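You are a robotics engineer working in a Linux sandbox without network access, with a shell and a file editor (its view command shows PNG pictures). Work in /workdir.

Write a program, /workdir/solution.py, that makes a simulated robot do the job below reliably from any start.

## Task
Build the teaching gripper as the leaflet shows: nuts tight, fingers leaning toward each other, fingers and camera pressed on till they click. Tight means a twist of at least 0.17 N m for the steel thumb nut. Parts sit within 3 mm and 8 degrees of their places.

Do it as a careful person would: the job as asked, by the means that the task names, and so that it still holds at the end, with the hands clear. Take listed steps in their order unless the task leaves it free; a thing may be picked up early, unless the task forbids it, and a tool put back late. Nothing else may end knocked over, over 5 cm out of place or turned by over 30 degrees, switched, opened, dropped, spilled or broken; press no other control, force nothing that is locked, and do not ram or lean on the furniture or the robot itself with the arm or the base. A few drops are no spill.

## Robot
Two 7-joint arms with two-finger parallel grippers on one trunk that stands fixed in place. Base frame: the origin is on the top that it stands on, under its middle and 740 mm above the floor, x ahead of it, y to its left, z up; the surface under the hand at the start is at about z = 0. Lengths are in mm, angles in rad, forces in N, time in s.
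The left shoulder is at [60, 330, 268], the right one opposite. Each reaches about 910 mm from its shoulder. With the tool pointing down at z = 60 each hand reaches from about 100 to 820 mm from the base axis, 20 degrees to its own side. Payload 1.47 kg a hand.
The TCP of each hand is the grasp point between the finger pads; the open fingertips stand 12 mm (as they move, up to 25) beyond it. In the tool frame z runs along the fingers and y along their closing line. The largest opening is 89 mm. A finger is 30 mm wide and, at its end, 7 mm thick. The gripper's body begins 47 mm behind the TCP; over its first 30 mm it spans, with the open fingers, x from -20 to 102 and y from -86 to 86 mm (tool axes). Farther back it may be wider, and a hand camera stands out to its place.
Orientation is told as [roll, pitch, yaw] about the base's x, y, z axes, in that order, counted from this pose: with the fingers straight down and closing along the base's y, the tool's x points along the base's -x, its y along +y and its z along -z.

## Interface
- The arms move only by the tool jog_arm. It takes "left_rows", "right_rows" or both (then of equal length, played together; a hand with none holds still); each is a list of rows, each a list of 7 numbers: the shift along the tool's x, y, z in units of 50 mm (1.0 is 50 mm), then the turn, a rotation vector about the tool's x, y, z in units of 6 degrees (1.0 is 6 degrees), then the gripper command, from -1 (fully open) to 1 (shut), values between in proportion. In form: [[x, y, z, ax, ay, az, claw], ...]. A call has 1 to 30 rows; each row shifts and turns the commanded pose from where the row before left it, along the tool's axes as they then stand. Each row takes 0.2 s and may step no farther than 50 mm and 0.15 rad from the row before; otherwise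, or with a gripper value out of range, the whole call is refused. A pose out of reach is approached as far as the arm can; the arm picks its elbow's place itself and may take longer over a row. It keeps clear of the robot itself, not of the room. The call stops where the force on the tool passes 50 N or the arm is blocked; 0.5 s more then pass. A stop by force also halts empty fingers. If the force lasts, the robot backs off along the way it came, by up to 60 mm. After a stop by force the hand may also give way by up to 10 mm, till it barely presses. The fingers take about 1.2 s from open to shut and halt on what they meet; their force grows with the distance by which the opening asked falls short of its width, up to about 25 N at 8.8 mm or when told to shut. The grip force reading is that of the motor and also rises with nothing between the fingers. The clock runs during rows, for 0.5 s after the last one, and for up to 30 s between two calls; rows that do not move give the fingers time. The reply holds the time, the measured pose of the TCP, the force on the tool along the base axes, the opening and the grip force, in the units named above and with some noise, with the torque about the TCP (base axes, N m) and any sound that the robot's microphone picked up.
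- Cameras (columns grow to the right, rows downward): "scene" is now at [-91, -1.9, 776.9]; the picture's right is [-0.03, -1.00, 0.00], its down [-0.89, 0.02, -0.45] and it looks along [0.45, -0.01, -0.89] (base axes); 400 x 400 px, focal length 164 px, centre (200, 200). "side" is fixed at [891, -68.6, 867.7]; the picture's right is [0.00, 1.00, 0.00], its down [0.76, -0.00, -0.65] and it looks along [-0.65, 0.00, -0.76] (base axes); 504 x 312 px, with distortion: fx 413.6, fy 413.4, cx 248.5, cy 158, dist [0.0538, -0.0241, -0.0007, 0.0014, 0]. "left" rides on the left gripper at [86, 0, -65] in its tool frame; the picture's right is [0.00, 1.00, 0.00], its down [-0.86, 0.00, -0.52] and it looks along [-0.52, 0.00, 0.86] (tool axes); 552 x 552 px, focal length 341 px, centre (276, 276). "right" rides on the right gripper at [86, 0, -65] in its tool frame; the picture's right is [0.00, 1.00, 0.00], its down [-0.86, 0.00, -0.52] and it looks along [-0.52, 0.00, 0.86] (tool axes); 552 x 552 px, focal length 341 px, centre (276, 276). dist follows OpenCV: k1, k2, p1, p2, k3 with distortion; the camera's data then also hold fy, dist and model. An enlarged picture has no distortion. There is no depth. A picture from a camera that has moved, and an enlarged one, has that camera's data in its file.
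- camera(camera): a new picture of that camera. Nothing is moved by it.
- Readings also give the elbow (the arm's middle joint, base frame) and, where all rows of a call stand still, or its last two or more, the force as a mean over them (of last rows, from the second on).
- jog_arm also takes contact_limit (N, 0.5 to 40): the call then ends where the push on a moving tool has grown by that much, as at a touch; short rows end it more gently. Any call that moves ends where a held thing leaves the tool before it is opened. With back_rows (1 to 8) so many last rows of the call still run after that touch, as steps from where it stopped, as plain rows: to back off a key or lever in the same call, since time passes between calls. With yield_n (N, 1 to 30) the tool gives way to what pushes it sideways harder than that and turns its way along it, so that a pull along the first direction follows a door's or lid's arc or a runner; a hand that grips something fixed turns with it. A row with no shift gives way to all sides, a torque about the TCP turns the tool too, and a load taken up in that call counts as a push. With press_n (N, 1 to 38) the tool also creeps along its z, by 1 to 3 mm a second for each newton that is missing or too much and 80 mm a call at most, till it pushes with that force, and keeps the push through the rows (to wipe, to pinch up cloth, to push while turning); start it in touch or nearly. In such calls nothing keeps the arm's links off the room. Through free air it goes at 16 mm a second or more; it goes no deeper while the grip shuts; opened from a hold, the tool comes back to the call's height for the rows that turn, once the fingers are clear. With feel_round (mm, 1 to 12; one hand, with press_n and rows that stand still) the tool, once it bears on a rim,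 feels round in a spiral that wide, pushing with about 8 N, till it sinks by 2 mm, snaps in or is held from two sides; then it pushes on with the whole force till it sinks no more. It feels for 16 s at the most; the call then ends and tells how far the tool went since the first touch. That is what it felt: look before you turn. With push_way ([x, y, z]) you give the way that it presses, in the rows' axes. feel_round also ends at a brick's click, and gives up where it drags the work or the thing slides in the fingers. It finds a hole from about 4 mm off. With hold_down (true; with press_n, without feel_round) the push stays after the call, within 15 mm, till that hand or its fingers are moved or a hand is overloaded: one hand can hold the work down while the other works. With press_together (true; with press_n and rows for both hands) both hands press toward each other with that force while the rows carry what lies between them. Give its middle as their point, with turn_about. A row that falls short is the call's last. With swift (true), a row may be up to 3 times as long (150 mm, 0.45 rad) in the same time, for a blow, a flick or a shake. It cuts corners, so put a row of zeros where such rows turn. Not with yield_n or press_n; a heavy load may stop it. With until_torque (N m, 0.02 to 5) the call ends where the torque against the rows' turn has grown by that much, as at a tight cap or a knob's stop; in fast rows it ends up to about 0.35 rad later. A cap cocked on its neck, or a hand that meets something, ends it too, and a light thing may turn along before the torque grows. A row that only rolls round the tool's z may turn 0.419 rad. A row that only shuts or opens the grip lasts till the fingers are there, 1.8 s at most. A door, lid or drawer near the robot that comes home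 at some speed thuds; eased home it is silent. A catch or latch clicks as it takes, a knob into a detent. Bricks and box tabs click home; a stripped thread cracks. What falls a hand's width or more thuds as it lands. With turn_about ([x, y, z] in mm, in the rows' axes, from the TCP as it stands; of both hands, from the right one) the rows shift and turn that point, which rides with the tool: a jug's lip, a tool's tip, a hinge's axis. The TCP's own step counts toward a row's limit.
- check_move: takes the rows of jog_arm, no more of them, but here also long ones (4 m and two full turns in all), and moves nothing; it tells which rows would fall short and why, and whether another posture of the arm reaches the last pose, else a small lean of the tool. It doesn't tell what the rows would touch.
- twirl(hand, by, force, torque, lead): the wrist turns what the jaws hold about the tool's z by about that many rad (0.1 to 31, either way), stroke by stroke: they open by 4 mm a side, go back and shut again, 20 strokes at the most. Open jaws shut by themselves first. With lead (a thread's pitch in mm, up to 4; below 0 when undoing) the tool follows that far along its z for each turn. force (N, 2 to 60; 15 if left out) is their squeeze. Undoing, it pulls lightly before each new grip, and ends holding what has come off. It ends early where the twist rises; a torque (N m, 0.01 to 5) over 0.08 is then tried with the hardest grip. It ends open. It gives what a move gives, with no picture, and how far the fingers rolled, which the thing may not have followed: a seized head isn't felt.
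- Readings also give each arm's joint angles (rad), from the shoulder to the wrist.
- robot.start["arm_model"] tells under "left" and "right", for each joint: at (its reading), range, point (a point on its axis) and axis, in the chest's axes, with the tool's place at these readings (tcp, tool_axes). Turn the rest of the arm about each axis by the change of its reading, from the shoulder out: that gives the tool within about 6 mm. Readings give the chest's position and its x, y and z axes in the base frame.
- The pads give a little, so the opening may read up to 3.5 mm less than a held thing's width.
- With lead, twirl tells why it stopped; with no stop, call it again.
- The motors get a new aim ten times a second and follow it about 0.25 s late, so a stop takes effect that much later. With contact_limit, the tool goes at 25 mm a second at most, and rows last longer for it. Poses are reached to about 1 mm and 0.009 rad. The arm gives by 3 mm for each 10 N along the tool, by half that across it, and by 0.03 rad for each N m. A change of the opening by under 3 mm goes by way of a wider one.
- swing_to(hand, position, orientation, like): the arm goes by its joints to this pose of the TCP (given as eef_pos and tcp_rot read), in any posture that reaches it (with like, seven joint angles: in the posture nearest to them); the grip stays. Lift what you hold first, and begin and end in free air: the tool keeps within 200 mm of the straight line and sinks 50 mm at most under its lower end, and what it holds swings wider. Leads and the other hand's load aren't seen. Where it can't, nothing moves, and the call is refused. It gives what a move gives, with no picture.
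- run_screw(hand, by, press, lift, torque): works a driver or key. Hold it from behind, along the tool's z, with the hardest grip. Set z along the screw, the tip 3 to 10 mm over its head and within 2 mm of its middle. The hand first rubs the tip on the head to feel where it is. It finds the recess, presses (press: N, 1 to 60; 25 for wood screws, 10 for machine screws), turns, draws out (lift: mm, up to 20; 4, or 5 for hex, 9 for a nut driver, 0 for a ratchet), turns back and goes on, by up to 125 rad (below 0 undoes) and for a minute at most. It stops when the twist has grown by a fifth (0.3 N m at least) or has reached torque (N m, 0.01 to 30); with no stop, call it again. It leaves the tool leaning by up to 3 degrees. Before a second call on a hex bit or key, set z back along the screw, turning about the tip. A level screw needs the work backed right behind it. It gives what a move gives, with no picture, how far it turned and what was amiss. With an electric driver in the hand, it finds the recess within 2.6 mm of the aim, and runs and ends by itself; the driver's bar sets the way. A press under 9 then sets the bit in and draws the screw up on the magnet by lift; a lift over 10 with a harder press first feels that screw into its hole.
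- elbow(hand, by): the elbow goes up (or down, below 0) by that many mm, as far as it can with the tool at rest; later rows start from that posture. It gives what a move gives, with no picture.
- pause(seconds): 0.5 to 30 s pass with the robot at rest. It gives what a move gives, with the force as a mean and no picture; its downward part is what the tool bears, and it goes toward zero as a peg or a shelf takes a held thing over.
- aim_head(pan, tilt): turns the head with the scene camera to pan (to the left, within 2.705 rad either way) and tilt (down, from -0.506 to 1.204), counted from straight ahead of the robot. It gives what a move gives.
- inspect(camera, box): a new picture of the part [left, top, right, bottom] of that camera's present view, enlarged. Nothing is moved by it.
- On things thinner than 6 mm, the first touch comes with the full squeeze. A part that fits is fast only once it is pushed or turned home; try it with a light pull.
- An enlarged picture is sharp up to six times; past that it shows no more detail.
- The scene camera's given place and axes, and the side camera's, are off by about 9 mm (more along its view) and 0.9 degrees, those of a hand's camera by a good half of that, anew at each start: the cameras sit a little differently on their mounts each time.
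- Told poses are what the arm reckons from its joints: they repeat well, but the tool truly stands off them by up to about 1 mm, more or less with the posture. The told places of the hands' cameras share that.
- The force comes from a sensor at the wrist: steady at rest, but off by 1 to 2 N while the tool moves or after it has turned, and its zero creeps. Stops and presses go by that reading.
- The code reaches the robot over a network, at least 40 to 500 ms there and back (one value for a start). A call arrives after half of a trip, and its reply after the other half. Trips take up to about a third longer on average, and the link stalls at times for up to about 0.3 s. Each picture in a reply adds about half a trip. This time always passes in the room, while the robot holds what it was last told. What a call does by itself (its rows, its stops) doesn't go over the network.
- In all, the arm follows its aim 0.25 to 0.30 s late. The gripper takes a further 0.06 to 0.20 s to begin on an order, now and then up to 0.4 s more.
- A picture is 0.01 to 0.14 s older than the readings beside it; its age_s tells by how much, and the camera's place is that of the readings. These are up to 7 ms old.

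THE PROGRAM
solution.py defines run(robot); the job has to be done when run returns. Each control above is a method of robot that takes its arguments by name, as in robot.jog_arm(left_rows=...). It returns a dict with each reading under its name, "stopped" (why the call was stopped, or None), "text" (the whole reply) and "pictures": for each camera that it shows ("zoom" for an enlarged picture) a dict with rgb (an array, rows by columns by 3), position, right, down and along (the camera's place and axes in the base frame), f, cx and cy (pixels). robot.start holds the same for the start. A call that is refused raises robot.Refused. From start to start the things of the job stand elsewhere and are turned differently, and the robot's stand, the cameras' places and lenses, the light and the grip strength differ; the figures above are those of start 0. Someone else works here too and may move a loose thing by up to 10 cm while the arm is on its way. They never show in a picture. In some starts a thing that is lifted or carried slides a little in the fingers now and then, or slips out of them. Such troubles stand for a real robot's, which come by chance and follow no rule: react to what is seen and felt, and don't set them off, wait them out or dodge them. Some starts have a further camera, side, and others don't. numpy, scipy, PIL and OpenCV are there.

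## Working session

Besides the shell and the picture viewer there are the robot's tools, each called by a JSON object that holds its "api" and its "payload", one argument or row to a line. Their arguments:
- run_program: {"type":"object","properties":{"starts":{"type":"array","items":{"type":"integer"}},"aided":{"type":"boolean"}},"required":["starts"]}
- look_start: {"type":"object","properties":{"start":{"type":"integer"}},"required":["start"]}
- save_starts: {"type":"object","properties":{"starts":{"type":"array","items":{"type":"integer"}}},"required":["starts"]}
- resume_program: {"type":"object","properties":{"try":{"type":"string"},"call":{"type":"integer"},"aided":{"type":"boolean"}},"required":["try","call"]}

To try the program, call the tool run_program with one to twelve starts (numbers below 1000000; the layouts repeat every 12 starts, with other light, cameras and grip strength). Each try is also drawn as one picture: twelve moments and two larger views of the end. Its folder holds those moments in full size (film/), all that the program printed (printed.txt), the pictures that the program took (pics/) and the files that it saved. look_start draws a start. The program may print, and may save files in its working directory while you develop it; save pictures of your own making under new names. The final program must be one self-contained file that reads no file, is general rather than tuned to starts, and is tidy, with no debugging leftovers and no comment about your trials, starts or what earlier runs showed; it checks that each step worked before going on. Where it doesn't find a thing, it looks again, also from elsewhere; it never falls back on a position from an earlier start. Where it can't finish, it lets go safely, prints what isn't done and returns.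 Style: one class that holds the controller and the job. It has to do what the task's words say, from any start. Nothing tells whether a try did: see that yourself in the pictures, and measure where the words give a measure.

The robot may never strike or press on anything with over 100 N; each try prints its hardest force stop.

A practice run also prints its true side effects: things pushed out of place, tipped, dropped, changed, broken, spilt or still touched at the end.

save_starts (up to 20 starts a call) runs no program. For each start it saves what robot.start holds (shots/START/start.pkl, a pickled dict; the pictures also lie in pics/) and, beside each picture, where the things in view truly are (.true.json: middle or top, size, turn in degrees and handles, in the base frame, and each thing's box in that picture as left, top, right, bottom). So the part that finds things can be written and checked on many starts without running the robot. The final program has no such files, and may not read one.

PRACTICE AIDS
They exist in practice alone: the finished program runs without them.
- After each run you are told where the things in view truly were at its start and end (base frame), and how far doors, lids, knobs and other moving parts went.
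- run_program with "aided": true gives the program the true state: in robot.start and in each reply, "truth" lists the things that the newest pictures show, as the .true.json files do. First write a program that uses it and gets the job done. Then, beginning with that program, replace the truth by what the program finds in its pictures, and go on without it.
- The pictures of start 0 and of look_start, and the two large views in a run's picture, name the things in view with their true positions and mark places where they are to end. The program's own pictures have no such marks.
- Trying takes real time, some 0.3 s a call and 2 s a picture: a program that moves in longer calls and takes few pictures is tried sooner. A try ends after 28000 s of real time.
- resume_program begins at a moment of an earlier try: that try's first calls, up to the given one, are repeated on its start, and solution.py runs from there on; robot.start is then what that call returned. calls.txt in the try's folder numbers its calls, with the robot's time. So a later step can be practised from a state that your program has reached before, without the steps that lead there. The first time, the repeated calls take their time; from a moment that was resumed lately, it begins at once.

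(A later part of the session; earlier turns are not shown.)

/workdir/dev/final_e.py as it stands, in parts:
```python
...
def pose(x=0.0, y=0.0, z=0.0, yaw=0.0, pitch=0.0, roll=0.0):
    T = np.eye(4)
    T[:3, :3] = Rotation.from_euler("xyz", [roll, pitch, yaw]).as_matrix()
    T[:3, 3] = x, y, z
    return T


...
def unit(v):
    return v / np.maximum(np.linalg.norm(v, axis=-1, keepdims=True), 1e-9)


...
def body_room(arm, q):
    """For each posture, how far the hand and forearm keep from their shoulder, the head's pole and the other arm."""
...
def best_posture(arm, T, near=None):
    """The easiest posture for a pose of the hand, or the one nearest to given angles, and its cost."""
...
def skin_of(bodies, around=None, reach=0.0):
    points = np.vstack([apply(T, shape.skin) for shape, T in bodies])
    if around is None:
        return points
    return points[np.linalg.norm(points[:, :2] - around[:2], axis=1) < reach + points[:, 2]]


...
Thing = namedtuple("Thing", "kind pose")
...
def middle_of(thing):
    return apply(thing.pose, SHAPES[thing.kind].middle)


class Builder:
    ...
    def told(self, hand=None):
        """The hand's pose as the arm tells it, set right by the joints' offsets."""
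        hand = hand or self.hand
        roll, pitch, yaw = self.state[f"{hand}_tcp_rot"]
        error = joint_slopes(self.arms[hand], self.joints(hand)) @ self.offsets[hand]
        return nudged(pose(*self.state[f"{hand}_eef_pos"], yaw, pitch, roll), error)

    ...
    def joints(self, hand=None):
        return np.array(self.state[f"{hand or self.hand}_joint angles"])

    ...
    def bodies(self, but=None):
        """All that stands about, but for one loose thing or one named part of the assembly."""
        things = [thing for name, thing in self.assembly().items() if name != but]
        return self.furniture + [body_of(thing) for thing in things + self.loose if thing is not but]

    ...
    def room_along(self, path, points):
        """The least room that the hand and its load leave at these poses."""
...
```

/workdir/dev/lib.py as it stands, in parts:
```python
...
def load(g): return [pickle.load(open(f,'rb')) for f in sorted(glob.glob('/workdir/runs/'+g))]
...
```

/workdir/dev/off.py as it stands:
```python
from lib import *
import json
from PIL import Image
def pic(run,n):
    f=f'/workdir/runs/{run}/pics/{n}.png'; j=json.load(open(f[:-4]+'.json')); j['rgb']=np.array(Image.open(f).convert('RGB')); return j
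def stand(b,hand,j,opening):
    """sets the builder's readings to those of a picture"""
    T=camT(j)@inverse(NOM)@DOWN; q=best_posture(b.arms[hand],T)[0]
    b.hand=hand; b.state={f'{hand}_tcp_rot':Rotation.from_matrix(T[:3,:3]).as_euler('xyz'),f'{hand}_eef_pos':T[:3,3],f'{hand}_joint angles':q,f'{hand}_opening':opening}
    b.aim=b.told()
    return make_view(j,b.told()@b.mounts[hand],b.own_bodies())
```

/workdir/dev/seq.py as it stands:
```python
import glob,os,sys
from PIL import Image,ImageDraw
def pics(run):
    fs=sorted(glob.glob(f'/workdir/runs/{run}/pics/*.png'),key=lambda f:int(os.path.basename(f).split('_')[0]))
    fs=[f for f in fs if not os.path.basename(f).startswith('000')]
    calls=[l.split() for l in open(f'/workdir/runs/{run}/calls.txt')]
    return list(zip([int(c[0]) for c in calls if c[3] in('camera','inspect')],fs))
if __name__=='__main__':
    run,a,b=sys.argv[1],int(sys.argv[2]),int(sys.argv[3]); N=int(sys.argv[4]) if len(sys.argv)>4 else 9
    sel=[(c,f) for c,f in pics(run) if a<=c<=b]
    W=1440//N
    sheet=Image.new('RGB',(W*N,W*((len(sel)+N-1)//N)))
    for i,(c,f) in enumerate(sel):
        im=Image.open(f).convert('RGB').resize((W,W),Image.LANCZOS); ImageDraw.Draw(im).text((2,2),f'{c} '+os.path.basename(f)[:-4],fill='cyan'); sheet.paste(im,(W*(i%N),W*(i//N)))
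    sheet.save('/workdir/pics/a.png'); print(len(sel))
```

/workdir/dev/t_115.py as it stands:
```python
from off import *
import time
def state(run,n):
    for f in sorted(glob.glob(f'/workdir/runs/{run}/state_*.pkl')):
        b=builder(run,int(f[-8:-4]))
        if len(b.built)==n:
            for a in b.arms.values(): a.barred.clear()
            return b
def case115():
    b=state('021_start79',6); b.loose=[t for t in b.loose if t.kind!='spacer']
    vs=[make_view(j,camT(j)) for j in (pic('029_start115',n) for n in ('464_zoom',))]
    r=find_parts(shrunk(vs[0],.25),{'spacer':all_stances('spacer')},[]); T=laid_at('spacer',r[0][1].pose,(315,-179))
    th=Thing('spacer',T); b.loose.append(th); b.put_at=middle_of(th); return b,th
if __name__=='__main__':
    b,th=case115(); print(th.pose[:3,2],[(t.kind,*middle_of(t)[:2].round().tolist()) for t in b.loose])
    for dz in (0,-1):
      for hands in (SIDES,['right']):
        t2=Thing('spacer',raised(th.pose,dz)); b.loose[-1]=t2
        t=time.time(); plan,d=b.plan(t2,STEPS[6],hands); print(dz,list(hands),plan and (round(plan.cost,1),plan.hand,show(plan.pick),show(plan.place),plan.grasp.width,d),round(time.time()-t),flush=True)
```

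{"api": "run_program", "payload": {
  "starts": [156,157,158,159,160,161,162,163,164,165,166,167]
}}

```text
start 156: the program ran to its end; ended at 2008 s after 596 calls; force stops 0; side effects: none; picture: runs/037_start156/film.png
truly, at the start (base frame, mm): brass pinion middle [236.0, 118.0, 6.0], turned -108.0 degrees; toothed rack middle [250.0, 276.0, 20.0], turned -101.0 degrees; toothed rack middle [337.0, 283.0, 20.0], turned -75.0 degrees; spacer middle [219.0, -90.0, 7.0], turned -117.0 degrees; spacer middle [120.0, -188.0, 7.0], turned -117.0 degrees; spacer middle [397.0, -123.0, 7.0], turned -89.0 degrees; spacer middle [207.0, -229.0, 7.0], turned -99.0 degrees; slotted cover middle [469.0, -313.0, 19.0], turned -93.0 degrees; rubber tip middle [263.0, 14.0, 12.0], turned -63.0 degrees; rubber tip middle [210.0, 5.0, 12.0], turned -77.0 degrees; steel thumb nut middle [187.0, -294.0, 8.0], turned -122.0 degrees; steel thumb nut middle [194.0, -372.0, 8.0], turned -90.0 degrees; steel thumb nut middle [318.0, -266.0, 8.0], turned -79.0 degrees; steel thumb nut middle [275.0, -332.0, 8.0], turned -117.0 degrees; gripper finger middle [370.0, 154.0, 34.0], turned -64.0 degrees; gripper finger middle [415.0, 276.0, 34.0], turned -88.0 degrees
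truly, at the end (base frame, mm): brass pinion middle [330.0, 0.0, 51.0], turned -90.0 degrees; toothed rack middle [317.0, -15.0, 65.0], turned -91.0 degrees; toothed rack middle [343.0, 14.0, 65.0], turned 90.0 degrees; spacer middle [357.0, 94.0, 51.0], turned 92.0 degrees; spacer middle [303.0, -93.0, 51.0], turned -108.0 degrees; spacer middle [304.0, 93.0, 51.0], turned 32.0 degrees; spacer middle [357.0, -93.0, 51.0], turned -155.0 degrees; slotted cover middle [330.0, -1.0, 60.0], turned -90.0 degrees; rubber tip middle [330.0, 37.0, 133.0], turned -90.0 degrees; rubber tip middle [330.0, -38.0, 133.0], turned 90.0 degrees; steel thumb nut middle [303.0, -93.0, 71.0], turned -124.0 degrees; steel thumb nut middle [357.0, -93.0, 71.0], turned -62.0 degrees; steel thumb nut middle [357.0, 93.0, 71.0], turned -51.0 degrees; steel thumb nut middle [303.0, 93.0, 71.0], turned -86.0 degrees; gripper finger middle [330.0, 46.0, 105.0], turned 90.0 degrees; gripper finger middle [330.0, -47.0, 105.0], turned -90.0 degrees
The gripper is built.

start 157: the program ran to its end; ended at 2087 s after 708 calls; force stops 0; side effects: none; picture: runs/037_start157/film.png
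truly, at the start (base frame, mm): brass pinion middle [279.0, 158.0, 6.0], turned -103.0 degrees; toothed rack middle [206.0, 316.0, 20.0], turned -83.0 degrees; toothed rack middle [275.0, 247.0, 20.0], turned -89.0 degrees; spacer middle [100.0, -42.0, 7.0], turned -95.0 degrees; spacer middle [219.0, -187.0, 7.0], turned -77.0 degrees; spacer middle [174.0, -150.0, 7.0], turned -122.0 degrees; spacer middle [294.0, -217.0, 7.0], turned -109.0 degrees; slotted cover middle [421.0, -212.0, 19.0], turned -83.0 degrees; rubber tip middle [186.0, -77.0, 12.0], turned -74.0 degrees; rubber tip middle [241.0, -61.0, 12.0], turned -66.0 degrees; steel thumb nut middle [333.0, -174.0, 8.0], turned -126.0 degrees; steel thumb nut middle [180.0, -257.0, 8.0], turned -58.0 degrees; steel thumb nut middle [275.0, -284.0, 8.0], turned -76.0 degrees; steel thumb nut middle [195.0, -359.0, 8.0], turned -105.0 degrees; gripper finger middle [459.0, 124.0, 34.0], turned -96.0 degrees; gripper finger middle [389.0, 289.0, 34.0], turned -108.0 degrees
truly, at the end (base frame, mm): brass pinion middle [330.0, 0.0, 51.0], turned -63.0 degrees; toothed rack middle [344.0, 13.0, 65.0], turned 90.0 degrees; toothed rack middle [317.0, -14.0, 65.0], turned -90.0 degrees; spacer middle [357.0, 93.0, 51.0], turned 81.0 degrees; spacer middle [303.0, 93.0, 51.0], turned 39.0 degrees; spacer middle [303.0, -92.0, 51.0], turned 99.0 degrees; spacer middle [357.0, -93.0, 51.0], turned -155.0 degrees; slotted cover middle [330.0, 0.0, 60.0], turned -90.0 degrees; rubber tip middle [331.0, -37.0, 133.0], turned -90.0 degrees; rubber tip middle [331.0, 36.0, 133.0], turned 89.0 degrees; steel thumb nut middle [357.0, 93.0, 71.0], turned -130.0 degrees; steel thumb nut middle [357.0, -93.0, 71.0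], turned -81.0 degrees; steel thumb nut middle [303.0, -93.0, 71.0], turned -20.0 degrees; steel thumb nut middle [303.0, 93.0, 71.0], turned -126.0 degrees; gripper finger middle [330.0, -46.0, 105.0], turned -90.0 degrees; gripper finger middle [330.0, 45.0, 105.0], turned 90.0 degrees
The gripper is built.

start 158: the program ran to its end; ended at 1951 s after 596 calls; force stops 0; side effects: none; picture: runs/037_start158/film.png
truly, at the start (base frame, mm): brass pinion middle [277.0, 185.0, 6.0], turned -110.0 degrees; toothed rack middle [256.0, 327.0, 20.0], turned -74.0 degrees; toothed rack middle [365.0, 291.0, 20.0], turned -83.0 degrees; spacer middle [118.0, -107.0, 7.0], turned -72.0 degrees; spacer middle [271.0, -131.0, 7.0], turned -114.0 degrees; spacer middle [235.0, -181.0, 7.0], turned -74.0 degrees; spacer middle [215.0, -146.0, 7.0], turned -103.0 degrees; slotted cover middle [508.0, -280.0, 19.0], turned -111.0 degrees; rubber tip middle [230.0, 96.0, 12.0], turned -71.0 degrees; rubber tip middle [203.0, 13.0, 12.0], turned -67.0 degrees; steel thumb nut middle [213.0, -317.0, 8.0], turned -121.0 degrees; steel thumb nut middle [252.0, -395.0, 8.0], turned -68.0 degrees; steel thumb nut middle [361.0, -277.0, 8.0], turned -100.0 degrees; steel thumb nut middle [334.0, -339.0, 8.0], turned -77.0 degrees; gripper finger middle [313.0, 117.0, 34.0], turned -86.0 degrees; gripper finger middle [426.0, 275.0, 34.0], turned -116.0 degrees
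truly, at the end (base frame, mm): brass pinion middle [330.0, 0.0, 51.0], turned -116.0 degrees; toothed rack middle [317.0, -15.0, 65.0], turned -90.0 degrees; toothed rack middle [344.0, 14.0, 65.0], turned 90.0 degrees; spacer middle [303.0, -93.0, 52.0], turned 129.0 degrees; spacer middle [303.0, 93.0, 52.0], turned -14.0 degrees; spacer middle [357.0, -93.0, 51.0], turned -59.0 degrees; spacer middle [357.0, 92.0, 51.0], turned -116.0 degrees; slotted cover middle [330.0, -1.0, 61.0], turned -90.0 degrees; rubber tip middle [331.0, -37.0, 133.0], turned -89.0 degrees; rubber tip middle [331.0, 37.0, 133.0], turned 90.0 degrees; steel thumb nut middle [357.0, -93.0, 71.0], turned -161.0 degrees; steel thumb nut middle [303.0, 93.0, 71.0], turned 70.0 degrees; steel thumb nut middle [303.0, -93.0, 71.0], turned -1.0 degrees; steel thumb nut middle [357.0, 93.0, 71.0], turned -8.0 degrees; gripper finger middle [330.0, 46.0, 105.0], turned 90.0 degrees; gripper finger middle [330.0, -47.0, 105.0], turned -90.0 degrees
The gripper is built.

start 159: the program ran to its end; ended at 2129 s after 601 calls; force stops 0; side effects: none; picture: runs/037_start159/film.png
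truly, at the start (base frame, mm): brass pinion middle [354.0, 125.0, 6.0], turned -106.0 degrees; toothed rack middle [222.0, 185.0, 20.0], turned -64.0 degrees; toothed rack middle [365.0, 263.0, 20.0], turned -86.0 degrees; spacer middle [316.0, -244.0, 7.0], turned -57.0 degrees; spacer middle [176.0, -126.0, 7.0], turned -105.0 degrees; spacer middle [157.0, -48.0, 7.0], turned -117.0 degrees; spacer middle [308.0, -168.0, 7.0], turned -63.0 degrees; slotted cover middle [453.0, -287.0, 19.0], turned -76.0 degrees; rubber tip middle [265.0, 54.0, 12.0], turned -77.0 degrees; rubber tip middle [247.0, 95.0, 12.0], turned -125.0 degrees; steel thumb nut middle [181.0, -293.0, 8.0], turned -63.0 degrees; steel thumb nut middle [237.0, -267.0, 8.0], turned -62.0 degrees; steel thumb nut middle [277.0, -326.0, 8.0], turned -88.0 degrees; steel thumb nut middle [258.0, -384.0, 8.0], turned -79.0 degrees; gripper finger middle [497.0, 181.0, 34.0], turned -90.0 degrees; gripper finger middle [498.0, 283.0, 34.0], turned -103.0 degrees
truly, at the end (base frame, mm): brass pinion middle [330.0, 0.0, 51.0], turned 142.0 degrees; toothed rack middle [317.0, -14.0, 65.0], turned -90.0 degrees; toothed rack middle [343.0, 13.0, 65.0], turned 90.0 degrees; spacer middle [357.0, -93.0, 51.0], turned -98.0 degrees; spacer middle [357.0, 93.0, 51.0], turned -110.0 degrees; spacer middle [303.0, -92.0, 51.0], turned -129.0 degrees; spacer middle [303.0, 93.0, 51.0], turned 8.0 degrees; slotted cover middle [330.0, 0.0, 60.0], turned 90.0 degrees; rubber tip middle [330.0, 36.0, 133.0], turned -90.0 degrees; rubber tip middle [330.0, -37.0, 133.0], turned 90.0 degrees; steel thumb nut middle [303.0, -93.0, 71.0], turned -68.0 degrees; steel thumb nut middle [357.0, 93.0, 71.0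], turned -51.0 degrees; steel thumb nut middle [303.0, 93.0, 71.0], turned -69.0 degrees; steel thumb nut middle [357.0, -93.0, 71.0], turned -64.0 degrees; gripper finger middle [330.0, 46.0, 105.0], turned 90.0 degrees; gripper finger middle [330.0, -46.0, 105.0], turned -90.0 degrees
The gripper is built.

start 160: the program ran to its end; ended at 2450 s after 1616 calls; force stops 0; side effects: none; picture: runs/037_start160/film.png
truly, at the start (base frame, mm): brass pinion middle [223.0, 102.0, 6.0], turned -57.0 degrees; toothed rack middle [221.0, 266.0, 20.0], turned -87.0 degrees; toothed rack middle [295.0, 281.0, 20.0], turned -78.0 degrees; spacer middle [161.0, -172.0, 7.0], turned -108.0 degrees; spacer middle [85.0, -94.0, 7.0], turned -92.0 degrees; spacer middle [390.0, -38.0, 7.0], turned -91.0 degrees; spacer middle [269.0, -262.0, 7.0], turned -82.0 degrees; slotted cover middle [437.0, -306.0, 19.0], turned -98.0 degrees; rubber tip middle [167.0, -3.0, 12.0], turned -56.0 degrees; rubber tip middle [259.0, -66.0, 12.0], turned -110.0 degrees; steel thumb nut middle [199.0, -287.0, 8.0], turned -74.0 degrees; steel thumb nut middle [140.0, -239.0, 8.0], turned -92.0 degrees; steel thumb nut middle [349.0, -256.0, 8.0], turned -76.0 degrees; steel thumb nut middle [349.0, -316.0, 8.0], turned -85.0 degrees; gripper finger middle [435.0, 66.0, 34.0], turned -77.0 degrees; gripper finger middle [434.0, 201.0, 34.0], turned -119.0 degrees
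truly, at the end (base frame, mm): brass pinion middle [330.0, 0.0, 51.0], turned -34.0 degrees; toothed rack middle [343.0, 15.0, 65.0], turned 90.0 degrees; toothed rack middle [317.0, -16.0, 65.0], turned -90.0 degrees; spacer middle [357.0, 93.0, 51.0], turned -71.0 degrees; spacer middle [357.0, -93.0, 51.0], turned 149.0 degrees; spacer middle [303.0, 93.0, 51.0], turned 70.0 degrees; spacer middle [303.0, -93.0, 51.0], turned 175.0 degrees; slotted cover middle [330.0, 0.0, 60.0], turned -90.0 degrees; rubber tip middle [360.0, 300.0, 12.0], turned 136.0 degrees; rubber tip middle [259.0, -66.0, 12.0], turned -110.0 degrees; steel thumb nut middle [303.0, -93.0, 71.0], turned -78.0 degrees; steel thumb nut middle [357.0, -93.0, 71.0], turned -127.0 degrees; steel thumb nut middle [357.0, 93.0, 71.0], turned -5.0 degrees; steel thumb nut middle [303.0, 93.0, 71.0], turned -59.0 degrees; gripper finger middle [330.0, -48.0, 105.0], turned -90.0 degrees; gripper finger middle [330.0, 47.0, 105.0], turned 90.0 degrees
Not done: tip 1, tip 2, camera

start 161: the program ran to its end; ended at 2046 s after 623 calls; force stops 0; side effects: none; picture: runs/037_start161/film.png
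truly, at the start (base frame, mm): brass pinion middle [238.0, 195.0, 6.0], turned -123.0 degrees; toothed rack middle [143.0, 227.0, 20.0], turned -113.0 degrees; toothed rack middle [256.0, 290.0, 20.0], turned -123.0 degrees; spacer middle [237.0, -149.0, 7.0], turned -117.0 degrees; spacer middle [322.0, -229.0, 7.0], turned -81.0 degrees; spacer middle [276.0, -165.0, 7.0], turned -73.0 degrees; spacer middle [258.0, -231.0, 7.0], turned -61.0 degrees; slotted cover middle [407.0, -277.0, 19.0], turned -98.0 degrees; rubber tip middle [164.0, 24.0, 12.0], turned -66.0 degrees; rubber tip middle [215.0, 6.0, 12.0], turned -113.0 degrees; steel thumb nut middle [157.0, -240.0, 8.0], turned -84.0 degrees; steel thumb nut middle [194.0, -374.0, 8.0], turned -108.0 degrees; steel thumb nut middle [265.0, -278.0, 8.0], turned -72.0 degrees; steel thumb nut middle [294.0, -381.0, 8.0], turned -64.0 degrees; gripper finger middle [351.0, 258.0, 34.0], turned -62.0 degrees; gripper finger middle [494.0, 220.0, 34.0], turned -114.0 degrees
truly, at the end (base frame, mm): brass pinion middle [330.0, 0.0, 51.0], turned 142.0 degrees; toothed rack middle [343.0, 14.0, 65.0], turned 90.0 degrees; toothed rack middle [317.0, -15.0, 65.0], turned -90.0 degrees; spacer middle [304.0, 93.0, 51.0], turned -74.0 degrees; spacer middle [357.0, -94.0, 51.0], turned -121.0 degrees; spacer middle [357.0, 93.0, 51.0], turned 151.0 degrees; spacer middle [303.0, -93.0, 51.0], turned -172.0 degrees; slotted cover middle [330.0, 0.0, 60.0], turned -90.0 degrees; rubber tip middle [330.0, 37.0, 133.0], turned -90.0 degrees; rubber tip middle [330.0, -38.0, 133.0], turned 91.0 degrees; steel thumb nut middle [303.0, 93.0, 71.0], turned -148.0 degrees; steel thumb nut middle [303.0, -93.0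, 71.0], turned -82.0 degrees; steel thumb nut middle [357.0, 93.0, 71.0], turned -59.0 degrees; steel thumb nut middle [357.0, -93.0, 71.0], turned -32.0 degrees; gripper finger middle [330.0, -47.0, 105.0], turned -90.0 degrees; gripper finger middle [330.0, 46.0, 105.0], turned 90.0 degrees
The gripper is built.

start 162: the program ran to its end; ended at 2147 s after 640 calls; force stops 0; side effects: none; picture: runs/037_start162/film.png
truly, at the start (base frame, mm): brass pinion middle [166.0, 142.0, 6.0], turned -101.0 degrees; toothed rack middle [168.0, 297.0, 20.0], turned -75.0 degrees; toothed rack middle [289.0, 293.0, 20.0], turned -77.0 degrees; spacer middle [125.0, -85.0, 7.0], turned -61.0 degrees; spacer middle [224.0, -178.0, 7.0], turned -115.0 degrees; spacer middle [286.0, -114.0, 7.0], turned -77.0 degrees; spacer middle [264.0, -187.0, 7.0], turned -86.0 degrees; slotted cover middle [406.0, -328.0, 19.0], turned -83.0 degrees; rubber tip middle [228.0, -58.0, 12.0], turned -82.0 degrees; rubber tip middle [217.0, 82.0, 12.0], turned -106.0 degrees; steel thumb nut middle [124.0, -159.0, 8.0], turned -96.0 degrees; steel thumb nut middle [140.0, -211.0, 8.0], turned -118.0 degrees; steel thumb nut middle [326.0, -166.0, 8.0], turned -118.0 degrees; steel thumb nut middle [284.0, -316.0, 8.0], turned -71.0 degrees; gripper finger middle [444.0, 175.0, 34.0], turned -115.0 degrees; gripper finger middle [501.0, 266.0, 34.0], turned -59.0 degrees
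truly, at the end (base frame, mm): brass pinion middle [330.0, 0.0, 51.0], turned -64.0 degrees; toothed rack middle [343.0, 14.0, 65.0], turned 89.0 degrees; toothed rack middle [317.0, -14.0, 65.0], turned -90.0 degrees; spacer middle [358.0, 93.0, 51.0], turned -19.0 degrees; spacer middle [303.0, -93.0, 51.0], turned 125.0 degrees; spacer middle [304.0, 93.0, 51.0], turned 10.0 degrees; spacer middle [357.0, -93.0, 51.0], turned -67.0 degrees; slotted cover middle [330.0, -1.0, 60.0], turned 90.0 degrees; rubber tip middle [330.0, -37.0, 133.0], turned 90.0 degrees; rubber tip middle [331.0, 37.0, 133.0], turned 89.0 degrees; steel thumb nut middle [303.0, 93.0, 71.0], turned -146.0 degrees; steel thumb nut middle [303.0, -93.0, 71.0], turned -155.0 degrees; steel thumb nut middle [357.0, -93.0, 71.0], turned -147.0 degrees; steel thumb nut middle [357.0, 93.0, 71.0], turned -50.0 degrees; gripper finger middle [330.0, -46.0, 105.0], turned -90.0 degrees; gripper finger middle [330.0, 46.0, 105.0], turned 90.0 degrees
The gripper is built.

start 163: the program ran to its end; ended at 2037 s after 588 calls; force stops 0; side effects: none; picture: runs/037_start163/film.png
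truly, at the start (base frame, mm): brass pinion middle [241.0, 160.0, 6.0], turned -89.0 degrees; toothed rack middle [157.0, 198.0, 20.0], turned -82.0 degrees; toothed rack middle [340.0, 264.0, 20.0], turned -103.0 degrees; spacer middle [130.0, -119.0, 7.0], turned -86.0 degrees; spacer middle [334.0, -241.0, 7.0], turned -101.0 degrees; spacer middle [283.0, -149.0, 7.0], turned -84.0 degrees; spacer middle [195.0, -148.0, 7.0], turned -98.0 degrees; slotted cover middle [413.0, -252.0, 19.0], turned -93.0 degrees; rubber tip middle [225.0, -56.0, 12.0], turned -93.0 degrees; rubber tip middle [261.0, 11.0, 12.0], turned -94.0 degrees; steel thumb nut middle [141.0, -192.0, 8.0], turned -82.0 degrees; steel thumb nut middle [149.0, -348.0, 8.0], turned -75.0 degrees; steel thumb nut middle [270.0, -282.0, 8.0], turned -105.0 degrees; steel thumb nut middle [193.0, -280.0, 8.0], turned -54.0 degrees; gripper finger middle [465.0, 61.0, 34.0], turned -111.0 degrees; gripper finger middle [450.0, 198.0, 34.0], turned -79.0 degrees
truly, at the end (base frame, mm): brass pinion middle [330.0, 0.0, 51.0], turned -64.0 degrees; toothed rack middle [343.0, 14.0, 65.0], turned 90.0 degrees; toothed rack middle [317.0, -14.0, 65.0], turned -90.0 degrees; spacer middle [357.0, -93.0, 51.0], turned -55.0 degrees; spacer middle [304.0, -93.0, 51.0], turned -12.0 degrees; spacer middle [303.0, 93.0, 51.0], turned 8.0 degrees; spacer middle [357.0, 92.0, 51.0], turned -113.0 degrees; slotted cover middle [330.0, 0.0, 60.0], turned -90.0 degrees; rubber tip middle [330.0, -37.0, 133.0], turned 90.0 degrees; rubber tip middle [330.0, 37.0, 133.0], turned 90.0 degrees; steel thumb nut middle [357.0, -93.0, 71.0], turned 168.0 degrees; steel thumb nut middle [303.0, 93.0, 71.0],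 turned -80.0 degrees; steel thumb nut middle [357.0, 93.0, 71.0], turned -92.0 degrees; steel thumb nut middle [303.0, -93.0, 71.0], turned -77.0 degrees; gripper finger middle [330.0, -46.0, 105.0], turned -90.0 degrees; gripper finger middle [330.0, 46.0, 105.0], turned 90.0 degrees
The gripper is built.

start 164: the program ran to its end; ended at 2217 s after 598 calls; force stops 0; side effects: none; picture: runs/037_start164/film.png
truly, at the start (base frame, mm): brass pinion middle [295.0, 75.0, 6.0], turned -114.0 degrees; toothed rack middle [100.0, 175.0, 20.0], turned -115.0 degrees; toothed rack middle [278.0, 206.0, 20.0], turned -107.0 degrees; spacer middle [164.0, -202.0, 7.0], turned -69.0 degrees; spacer middle [280.0, -234.0, 7.0], turned -98.0 degrees; spacer middle [109.0, -126.0, 7.0], turned -117.0 degrees; spacer middle [159.0, -266.0, 7.0], turned -62.0 degrees; slotted cover middle [439.0, -342.0, 19.0], turned -108.0 degrees; rubber tip middle [214.0, -95.0, 12.0], turned -68.0 degrees; rubber tip middle [202.0, 73.0, 12.0], turned -78.0 degrees; steel thumb nut middle [328.0, -259.0, 8.0], turned -60.0 degrees; steel thumb nut middle [327.0, -435.0, 8.0], turned -115.0 degrees; steel thumb nut middle [222.0, -339.0, 8.0], turned -74.0 degrees; steel thumb nut middle [265.0, -285.0, 8.0], turned -111.0 degrees; gripper finger middle [383.0, 150.0, 34.0], turned -109.0 degrees; gripper finger middle [342.0, 267.0, 34.0], turned -92.0 degrees
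truly, at the end (base frame, mm): brass pinion middle [280.0, -50.0, 51.0], turned -39.0 degrees; toothed rack middle [293.0, -37.0, 65.0], turned 90.0 degrees; toothed rack middle [267.0, -63.0, 65.0], turned -90.0 degrees; spacer middle [253.0, 43.0, 51.0], turned -139.0 degrees; spacer middle [307.0, 43.0, 51.0], turned -23.0 degrees; spacer middle [253.0, -144.0, 51.0], turned -115.0 degrees; spacer middle [308.0, -143.0, 51.0], turned -104.0 degrees; slotted cover middle [280.0, -50.0, 60.0], turned -90.0 degrees; rubber tip middle [280.0, -14.0, 133.0], turned -90.0 degrees; rubber tip middle [280.0, -87.0, 133.0], turned -90.0 degrees; steel thumb nut middle [253.0, 43.0, 71.0], turned -51.0 degrees; steel thumb nut middle [307.0, -143.0, 71.0], turned -59.0 degrees; steel thumb nut middle [307.0, 43.0, 71.0], turned -140.0 degrees; steel thumb nut middle [253.0, -143.0, 71.0], turned -118.0 degrees; gripper finger middle [280.0, -95.0, 105.0], turned -90.0 degrees; gripper finger middle [280.0, -5.0, 105.0], turned 90.0 degrees
The gripper is built.

start 165: the program ran to its end; ended at 1962 s after 597 calls; force stops 0; side effects: none; picture: runs/037_start165/film.png
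truly, at the start (base frame, mm): brass pinion middle [160.0, 59.0, 6.0], turned -84.0 degrees; toothed rack middle [151.0, 246.0, 20.0], turned -82.0 degrees; toothed rack middle [340.0, 260.0, 20.0], turned -115.0 degrees; spacer middle [117.0, -92.0, 7.0], turned -126.0 degrees; spacer middle [185.0, -147.0, 7.0], turned -92.0 degrees; spacer middle [163.0, -43.0, 7.0], turned -101.0 degrees; spacer middle [386.0, -174.0, 7.0], turned -129.0 degrees; slotted cover middle [525.0, -286.0, 19.0], turned -85.0 degrees; rubber tip middle [262.0, 34.0, 12.0], turned -121.0 degrees; rubber tip middle [227.0, 105.0, 12.0], turned -132.0 degrees; steel thumb nut middle [204.0, -296.0, 8.0], turned -95.0 degrees; steel thumb nut middle [191.0, -343.0, 8.0], turned -107.0 degrees; steel thumb nut middle [398.0, -273.0, 8.0], turned -73.0 degrees; steel thumb nut middle [402.0, -355.0, 8.0], turned -126.0 degrees; gripper finger middle [387.0, 174.0, 34.0], turned -47.0 degrees; gripper finger middle [425.0, 265.0, 34.0], turned -106.0 degrees
truly, at the end (base frame, mm): brass pinion middle [330.0, 0.0, 51.0], turned -38.0 degrees; toothed rack middle [343.0, 13.0, 65.0], turned 90.0 degrees; toothed rack middle [317.0, -13.0, 65.0], turned -90.0 degrees; spacer middle [304.0, -93.0, 51.0], turned -114.0 degrees; spacer middle [357.0, 93.0, 51.0], turned -60.0 degrees; spacer middle [357.0, -93.0, 51.0], turned -82.0 degrees; spacer middle [303.0, 92.0, 51.0], turned -38.0 degrees; slotted cover middle [330.0, 0.0, 60.0], turned -90.0 degrees; rubber tip middle [331.0, 37.0, 133.0], turned 90.0 degrees; rubber tip middle [330.0, -36.0, 133.0], turned 91.0 degrees; steel thumb nut middle [357.0, -93.0, 71.0], turned -83.0 degrees; steel thumb nut middle [303.0, -93.0,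 71.0], turned -85.0 degrees; steel thumb nut middle [303.0, 93.0, 71.0], turned -38.0 degrees; steel thumb nut middle [357.0, 93.0, 71.0], turned -106.0 degrees; gripper finger middle [330.0, -46.0, 105.0], turned -89.0 degrees; gripper finger middle [330.0, 46.0, 105.0], turned 90.0 degrees
The gripper is built.

start 166: the program ran to its end; ended at 2400 s after 649 calls; force stops 0; side effects: none; picture: runs/037_start166/film.png
truly, at the start (base frame, mm): brass pinion middle [161.0, 143.0, 6.0], turned -114.0 degrees; toothed rack middle [237.0, 332.0, 20.0], turned -51.0 degrees; toothed rack middle [350.0, 280.0, 20.0], turned -128.0 degrees; spacer middle [219.0, -189.0, 7.0], turned -78.0 degrees; spacer middle [352.0, -116.0, 7.0], turned -86.0 degrees; spacer middle [392.0, -80.0, 7.0], turned -80.0 degrees; spacer middle [255.0, -227.0, 7.0], turned -82.0 degrees; slotted cover middle [439.0, -302.0, 19.0], turned -97.0 degrees; rubber tip middle [219.0, -79.0, 12.0], turned -57.0 degrees; rubber tip middle [282.0, -130.0, 12.0], turned -70.0 degrees; steel thumb nut middle [322.0, -209.0, 8.0], turned -105.0 degrees; steel thumb nut middle [160.0, -353.0, 8.0], turned -125.0 degrees; steel thumb nut middle [233.0, -304.0, 8.0], turned -73.0 degrees; steel thumb nut middle [316.0, -273.0, 8.0], turned -86.0 degrees; gripper finger middle [429.0, 203.0, 34.0], turned -78.0 degrees; gripper finger middle [342.0, 148.0, 34.0], turned -90.0 degrees
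truly, at the end (base frame, mm): brass pinion middle [330.0, 0.0, 51.0], turned -91.0 degrees; toothed rack middle [317.0, -14.0, 65.0], turned -90.0 degrees; toothed rack middle [343.0, 14.0, 65.0], turned 90.0 degrees; spacer middle [357.0, -93.0, 51.0], turned -142.0 degrees; spacer middle [303.0, 92.0, 51.0], turned 73.0 degrees; spacer middle [356.0, 93.0, 51.0], turned -1.0 degrees; spacer middle [303.0, -92.0, 51.0], turned 157.0 degrees; slotted cover middle [330.0, -1.0, 60.0], turned -90.0 degrees; rubber tip middle [331.0, -38.0, 133.0], turned 90.0 degrees; rubber tip middle [330.0, 37.0, 133.0], turned -90.0 degrees; steel thumb nut middle [303.0, -93.0, 71.0], turned -85.0 degrees; steel thumb nut middle [303.0, 93.0, 71.0], turned 9.0 degrees; steel thumb nut middle [357.0, -93.0, 71.0], turned -77.0 degrees; steel thumb nut middle [357.0, 93.0, 71.0], turned -93.0 degrees; gripper finger middle [330.0, 46.0, 105.0], turned 90.0 degrees; gripper finger middle [330.0, -46.0, 105.0], turned -90.0 degrees
The gripper is built.

start 167: the program ran to its end; ended at 2176 s after 649 calls; force stops 0; side effects: none; picture: runs/037_start167/film.png
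truly, at the start (base frame, mm): brass pinion middle [224.0, 180.0, 6.0], turned -74.0 degrees; toothed rack middle [162.0, 278.0, 20.0], turned -79.0 degrees; toothed rack middle [359.0, 324.0, 20.0], turned -70.0 degrees; spacer middle [177.0, -144.0, 7.0], turned -107.0 degrees; spacer middle [274.0, -127.0, 7.0], turned -107.0 degrees; spacer middle [196.0, -47.0, 7.0], turned -118.0 degrees; spacer middle [381.0, -231.0, 7.0], turned -85.0 degrees; slotted cover middle [539.0, -239.0, 19.0], turned -60.0 degrees; rubber tip middle [310.0, 120.0, 12.0], turned -72.0 degrees; rubber tip middle [235.0, 31.0, 12.0], turned -96.0 degrees; steel thumb nut middle [377.0, -158.0, 8.0], turned -79.0 degrees; steel thumb nut middle [180.0, -333.0, 8.0], turned -101.0 degrees; steel thumb nut middle [323.0, -259.0, 8.0], turned -84.0 degrees; steel thumb nut middle [318.0, -386.0, 8.0], turned -98.0 degrees; gripper finger middle [429.0, 141.0, 34.0], turned -66.0 degrees; gripper finger middle [426.0, 198.0, 34.0], turned -81.0 degrees
truly, at the end (base frame, mm): brass pinion middle [330.0, 0.0, 51.0], turned -167.0 degrees; toothed rack middle [343.0, 13.0, 65.0], turned 90.0 degrees; toothed rack middle [317.0, -14.0, 65.0], turned -90.0 degrees; spacer middle [303.0, -92.0, 51.0], turned 102.0 degrees; spacer middle [304.0, 93.0, 51.0], turned -16.0 degrees; spacer middle [358.0, 93.0, 51.0], turned -129.0 degrees; spacer middle [357.0, -93.0, 51.0], turned -146.0 degrees; slotted cover middle [330.0, 0.0, 60.0], turned 90.0 degrees; rubber tip middle [330.0, 36.0, 133.0], turned 90.0 degrees; rubber tip middle [331.0, -37.0, 133.0], turned 90.0 degrees; steel thumb nut middle [357.0, 93.0, 71.0], turned -116.0 degrees; steel thumb nut middle [303.0, 93.0, 71.0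], turned -164.0 degrees; steel thumb nut middle [303.0, -93.0, 71.0], turned -152.0 degrees; steel thumb nut middle [357.0, -93.0, 71.0], turned -136.0 degrees; gripper finger middle [330.0, -46.0, 105.0], turned -90.0 degrees; gripper finger middle [330.0, 45.0, 105.0], turned 90.0 degrees
The gripper is built.
```

```bash
cd /workdir/dev; for s in 156 157 158 159 160 161 162 163 164 165 166 167; do echo -n "$s: "; awk '$1>74{print $1,$4}' ../runs/037_start$s/calls.txt | awk '$2=="camera"{printf "%s ",$1} $2=="twirl"{printf "T"} END{print ""}'; done; python - <<'E'
import itertools
c=[l.split() for l in open('/workdir/runs/037_start160/calls.txt')]
last=[i for i,x in enumerate(c) if x[3]=='camera'][-1]
out=[]
for k,g in itertools.groupby(range(last,len(c)),key=lambda i:c[i][3] if c[i][3]=='check_move' else i):
    g=list(g); out.append('%s:%s%s(%.1f)'%(c[g[0]][0],c[g[0]][3][:3],'x%d'%len(g) if len(g)>1 else '',float(c[g[-1]][1])-float(c[g[0]-1][1])))
print(' '.join(out[:90]))
E
python seq.py 037_start160 500 1700 8
```

```text
156: 77 103 129 166 190 216 241 266 295 TTTT343 TTT378 TTTT417 TTT460 486 513 538 562 
157: 78 104 131 168 192 219 247 270 298 TTT335 TTT370 TTT419 424 430 434 440 444 448 468 473 477 482 488 492 497 501 510 515 519 523 526 TTT566 590 620 652 679 
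158: 77 102 130 160 192 227 256 282 310 TTT345 TTT383 TTT420 TTT463 487 514 539 563 
159: 75 103 127 164 190 221 250 274 300 TTT337 TTTT375 TTTT415 TTTT457 483 513 544 570 
160: 76 99 123 161 187 214 240 264 290 TTT328 TTT367 384 387 TTT434 TTT476 503 529 546 550 
161: 81 112 139 172 196 224 256 283 308 TTT346 TTT383 TTT420 TTT462 486 512 539 564 591 
162: 78 81 100 103 106 110 113 149 174 206 237 270 296 325 353 TTT389 TTT423 TTTT461 TTTT499 526 553 581 607 
163: 76 100 125 157 186 217 247 273 299 TTT336 TTTT375 TTT410 TTTT451 475 502 527 554 
164: 79 91 95 135 159 195 220 244 267 291 318 TTT355 TTT390 TTTT428 TTT466 490 515 539 567 
165: 78 103 130 161 193 219 245 269 296 TTT334 TTT373 TTT413 TTTT454 481 510 534 563 
166: 75 98 105 138 174 200 229 260 285 311 TTT345 TTT383 TTT421 437 442 446 TTT500 524 555 587 617 
167: 80 109 141 176 200 234 263 289 316 328 331 TTT377 TTT422 TTTT457 TTT507 532 560 587 614 
550:cam(0.1) 551:che(1.4) 552:jog(3.8) 553:ins(0.2) 554:che(0.7) 555:jog(6.6) 556:jog(1.7) 557:elb(1.1) 558:ins(0.1) 559:che(0.8) 560:jog(6.7) 561:jog(1.6) 562:ins(0.1) 563:jog(11.4) 564:che(0.4) 565:jog(3.8) 566:ins(0.1) 567:jog(1.2) 568:jog(2.4) 569:jog(1.9) 570:jog(3.6) 571:jog(1.0) 572:che(1.4) 573:jog(7.7) 574:jog(2.9) 575:jog(1.0) 576:ins(0.1) 577:che(0.8) 578:jog(1.2) 579:jog(2.9) 580:jog(1.4) 581:jog(1.8) 582:chex1035(451.1)
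15
```

View /workdir/pics/a.png

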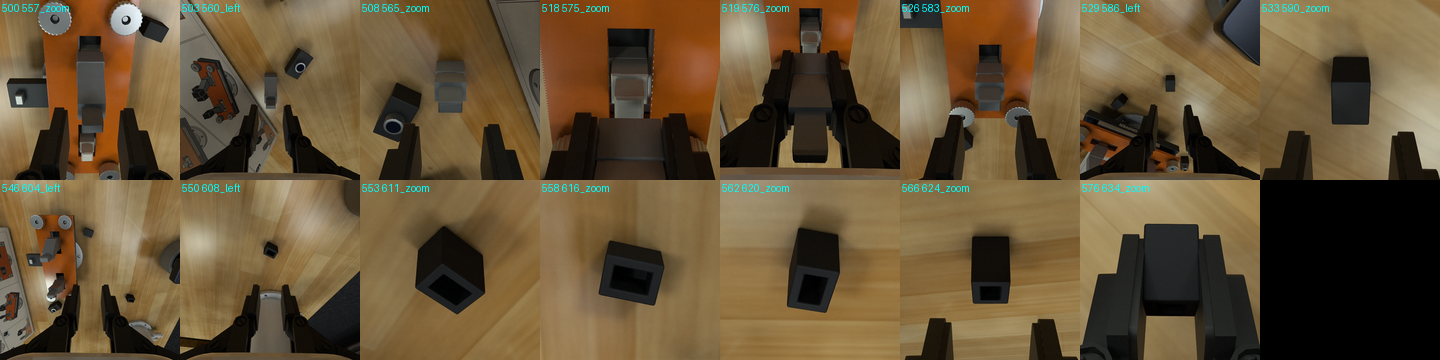

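View /workdir/runs/037_start160/film.png

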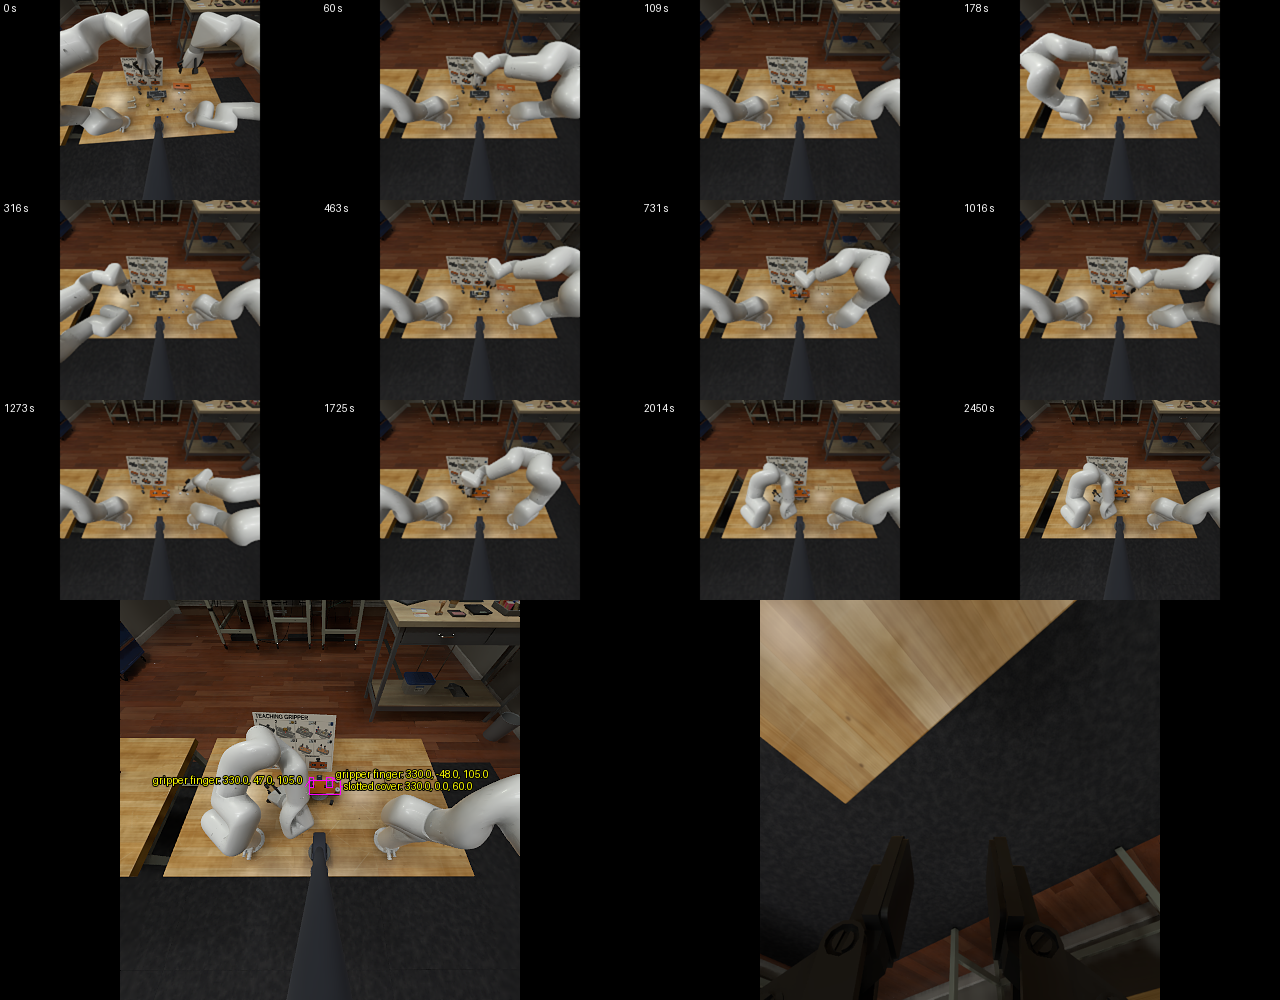

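```bash
cd /workdir; cat > solution.py <<'E'
import numpy as np, pickle
from scipy.spatial.transform import Rotation
def run(robot):
    s = robot.start
    pickle.dump({k: v for k, v in s.items() if k != "pictures"}, open("st.pkl", "wb"))
    h = "left" if abs(s["left_eef_pos"][1]) < abs(s["right_eef_pos"][1]) else "right"
    print(s.get("stopped"), [s[h + k] for k in ("_eef_pos", "_tcp_rot", "_joint angles", "_elbow", "_wrist_force")])
    print([l[:200] for l in s["text"].splitlines() if not l.startswith(("left_", "right_", "chest", "head", "time"))])
    R = Rotation.from_euler("xyz", s[h + "_tcp_rot"]).as_matrix() @ np.diag([-1, 1, -1])
    for name, d in dict(zero=[0, 0, 0], fwd=R[:, 2] * 30, up10=[0, 0, 10], up100=[0, 0, 100], up250=[0, 0, 250], x30=[30, 0, 0], x100up=[100, 0, 120], y50=[0, 50, 50]).items():
        r = robot.check_move(**{h + "_rows": [[*map(float, np.array(d) @ R / 50), 0, 0, 0, 0.3]]})
        print(name, r["text"][:330].replace("\n", " | "))
E
```

```text
(no output)
```

{"api": "resume_program", "payload": {
  "try": "037_start160",
  "call": 581
}}

```text
start 160: the program ran to its end; ended at 2000 s after 8 calls; force stops 0; side effects: none; picture: runs/038_start160/film.png
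truly, at the start (base frame, mm): brass pinion middle [223.0, 102.0, 6.0], turned -57.0 degrees; toothed rack middle [221.0, 266.0, 20.0], turned -87.0 degrees; toothed rack middle [295.0, 281.0, 20.0], turned -78.0 degrees; spacer middle [161.0, -172.0, 7.0], turned -108.0 degrees; spacer middle [85.0, -94.0, 7.0], turned -92.0 degrees; spacer middle [390.0, -38.0, 7.0], turned -91.0 degrees; spacer middle [269.0, -262.0, 7.0], turned -82.0 degrees; slotted cover middle [437.0, -306.0, 19.0], turned -98.0 degrees; rubber tip middle [167.0, -3.0, 12.0], turned -56.0 degrees; rubber tip middle [259.0, -66.0, 12.0], turned -110.0 degrees; steel thumb nut middle [199.0, -287.0, 8.0], turned -74.0 degrees; steel thumb nut middle [140.0, -239.0, 8.0], turned -92.0 degrees; steel thumb nut middle [349.0, -256.0, 8.0], turned -76.0 degrees; steel thumb nut middle [349.0, -316.0, 8.0], turned -85.0 degrees; gripper finger middle [435.0, 66.0, 34.0], turned -77.0 degrees; gripper finger middle [434.0, 201.0, 34.0], turned -119.0 degrees
truly, at the end (base frame, mm): brass pinion middle [330.0, 0.0, 51.0], turned -34.0 degrees; toothed rack middle [343.0, 15.0, 65.0], turned 90.0 degrees; toothed rack middle [317.0, -16.0, 65.0], turned -90.0 degrees; spacer middle [357.0, 93.0, 51.0], turned -71.0 degrees; spacer middle [357.0, -93.0, 51.0], turned 149.0 degrees; spacer middle [303.0, 93.0, 51.0], turned 70.0 degrees; spacer middle [303.0, -93.0, 51.0], turned 175.0 degrees; slotted cover middle [330.0, 0.0, 60.0], turned -90.0 degrees; rubber tip middle [360.0, 300.0, 12.0], turned 136.0 degrees; rubber tip middle [259.0, -66.0, 12.0], turned -110.0 degrees; steel thumb nut middle [303.0, -93.0, 71.0], turned -78.0 degrees; steel thumb nut middle [357.0, -93.0, 71.0],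 turned -127.0 degrees; steel thumb nut middle [357.0, 93.0, 71.0], turned -5.0 degrees; steel thumb nut middle [303.0, 93.0, 71.0], turned -59.0 degrees; gripper finger middle [330.0, -48.0, 105.0], turned -90.0 degrees; gripper finger middle [330.0, 47.0, 105.0], turned 90.0 degrees
None [[300.4, 240.9, 62.4], [0.001, 1.052, -2.349], [0.721, 0.777, 0.565, 2.609, 1.864, -1.368, 0.291], [219.3, 153.0, 445.9], [0.2, 0.0, -0.1]]
["left joints allow a turn about the tool's z of: [3.316, -3.665]"]
zero every row is in reach
fwd every row is in reach
up10 every row is in reach
up100 every row is in reach
up250 every row is in reach
x30 every row is in reach
x100up every row is in reach
y50 every row is in reach
```

```bash
cd /workdir; cp solution.py dev/probe.py; cp dev/final_e.py solution.py
```

```text
(no output)
```

```bash
cd /workdir/dev; cat > t_160.py <<'E'
from t_115 import *
b=state('033_start124',14); b.loose=[t for t in b.loose if not (t.kind=='tip' and middle_of(t)[0]<200)]
b.loose.append(Thing('tip',pose(360,300,0,2.37)))
b.state=pickle.load(open('/workdir/runs/038_start160/st.pkl','rb')); b.hand='left'; b.aim=b.told(); b.trail=[]
arm=b.arms['left']; pts=skin_of(b.bodies()); T=b.aim
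if __name__=='__main__':
    print(b.joints(),best_posture(arm,T),body_room(arm,b.joints()),b.room_along([T],pts))
    ahead, inward = np.eye(2)[0], unit(arm.points[0, :2] - T[:2, 3])
    for h in (125,200,260,300,340,400):
        row=[]
        for shift in (0 * ahead, 30 * ahead, 60 * ahead, 100 * ahead, 50 * inward, 120 * inward):
            line=[pose(*shift*s,(h-T[2,3])*s)@T for s in np.linspace(0,1,8)]; q=best_posture(arm,line[-1],b.joints())[0]
            row.append(None if q is None else (int(body_room(arm,q)[0]),int(b.room_along(line,pts))))
        print(h,row,q if q is None else q.round(2))
E
timeout 100 python t_160.py; sed -n 1,30p x_back.py; ls ../runs/033_start124/state_* | tail -5
```

```text
[ 0.721  0.777  0.565  2.609  1.864 -1.368  0.291] (array([ 1.026,  0.686,  0.299,  2.587,  1.973, -1.174,  0.2  ]), np.float64(1.8093330643686574)) [46.824] -9.278627731946841
125 [(48, -11), (78, -9), (108, -9), (138, -9), (24, -33), (39, -35)] [ 0.85  0.56  0.94  2.84  2.36 -1.31  0.4 ]
200 [(58, -10), (89, -9), (121, -9), (141, -9), (24, -34), (10, -36)] [ 0.71  0.04  1.03  2.81  2.58 -1.33 -0.15]
260 [(72, -11), (102, -9), (127, -9), (152, -9), (32, -33), (3, -37)] [ 1.13 -0.23  0.52  2.75  2.61 -1.47 -0.45]
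300 [(80, -10), (104, -9), (123, -9), (158, -9), (41, -33), (3, -37)] [ 1.   -0.37  0.57  2.69  2.59 -1.55 -0.65]
340 [(88, -10), (107, -9), (130, -9), (158, -9), (47, -33), (9, -36)] [ 0.69 -0.55  0.71  2.58  2.59 -1.56 -0.95]
400 [(90, -9), (111, -9), (134, -9), (162, -9), (61, -34), (23, -37)] [ 0.39 -0.75  0.74  2.4   2.58 -1.55 -1.35]
def MAIN(b):
    b.use("right"); b.park(); b.use("left"); b.set_opening(24)
    G = pose(130.5, -39.8, 76, 24.3 * DEG, -29.88 * DEG, 4.37 * DEG)
    b.travel(pose(200, -60, 120, 30 * DEG))
    print("there", b.travel(G, raised(G, -40)))
    b.jog(raised(b.aim, -35), step=4, contact_limit=3); b.width = 24; b.let_go()
    print("park", b.park())
../runs/033_start124/state_0754.pkl
../runs/033_start124/state_0782.pkl
../runs/033_start124/state_0803.pkl
../runs/033_start124/state_0941.pkl
../runs/033_start124/state_1016.pkl
```

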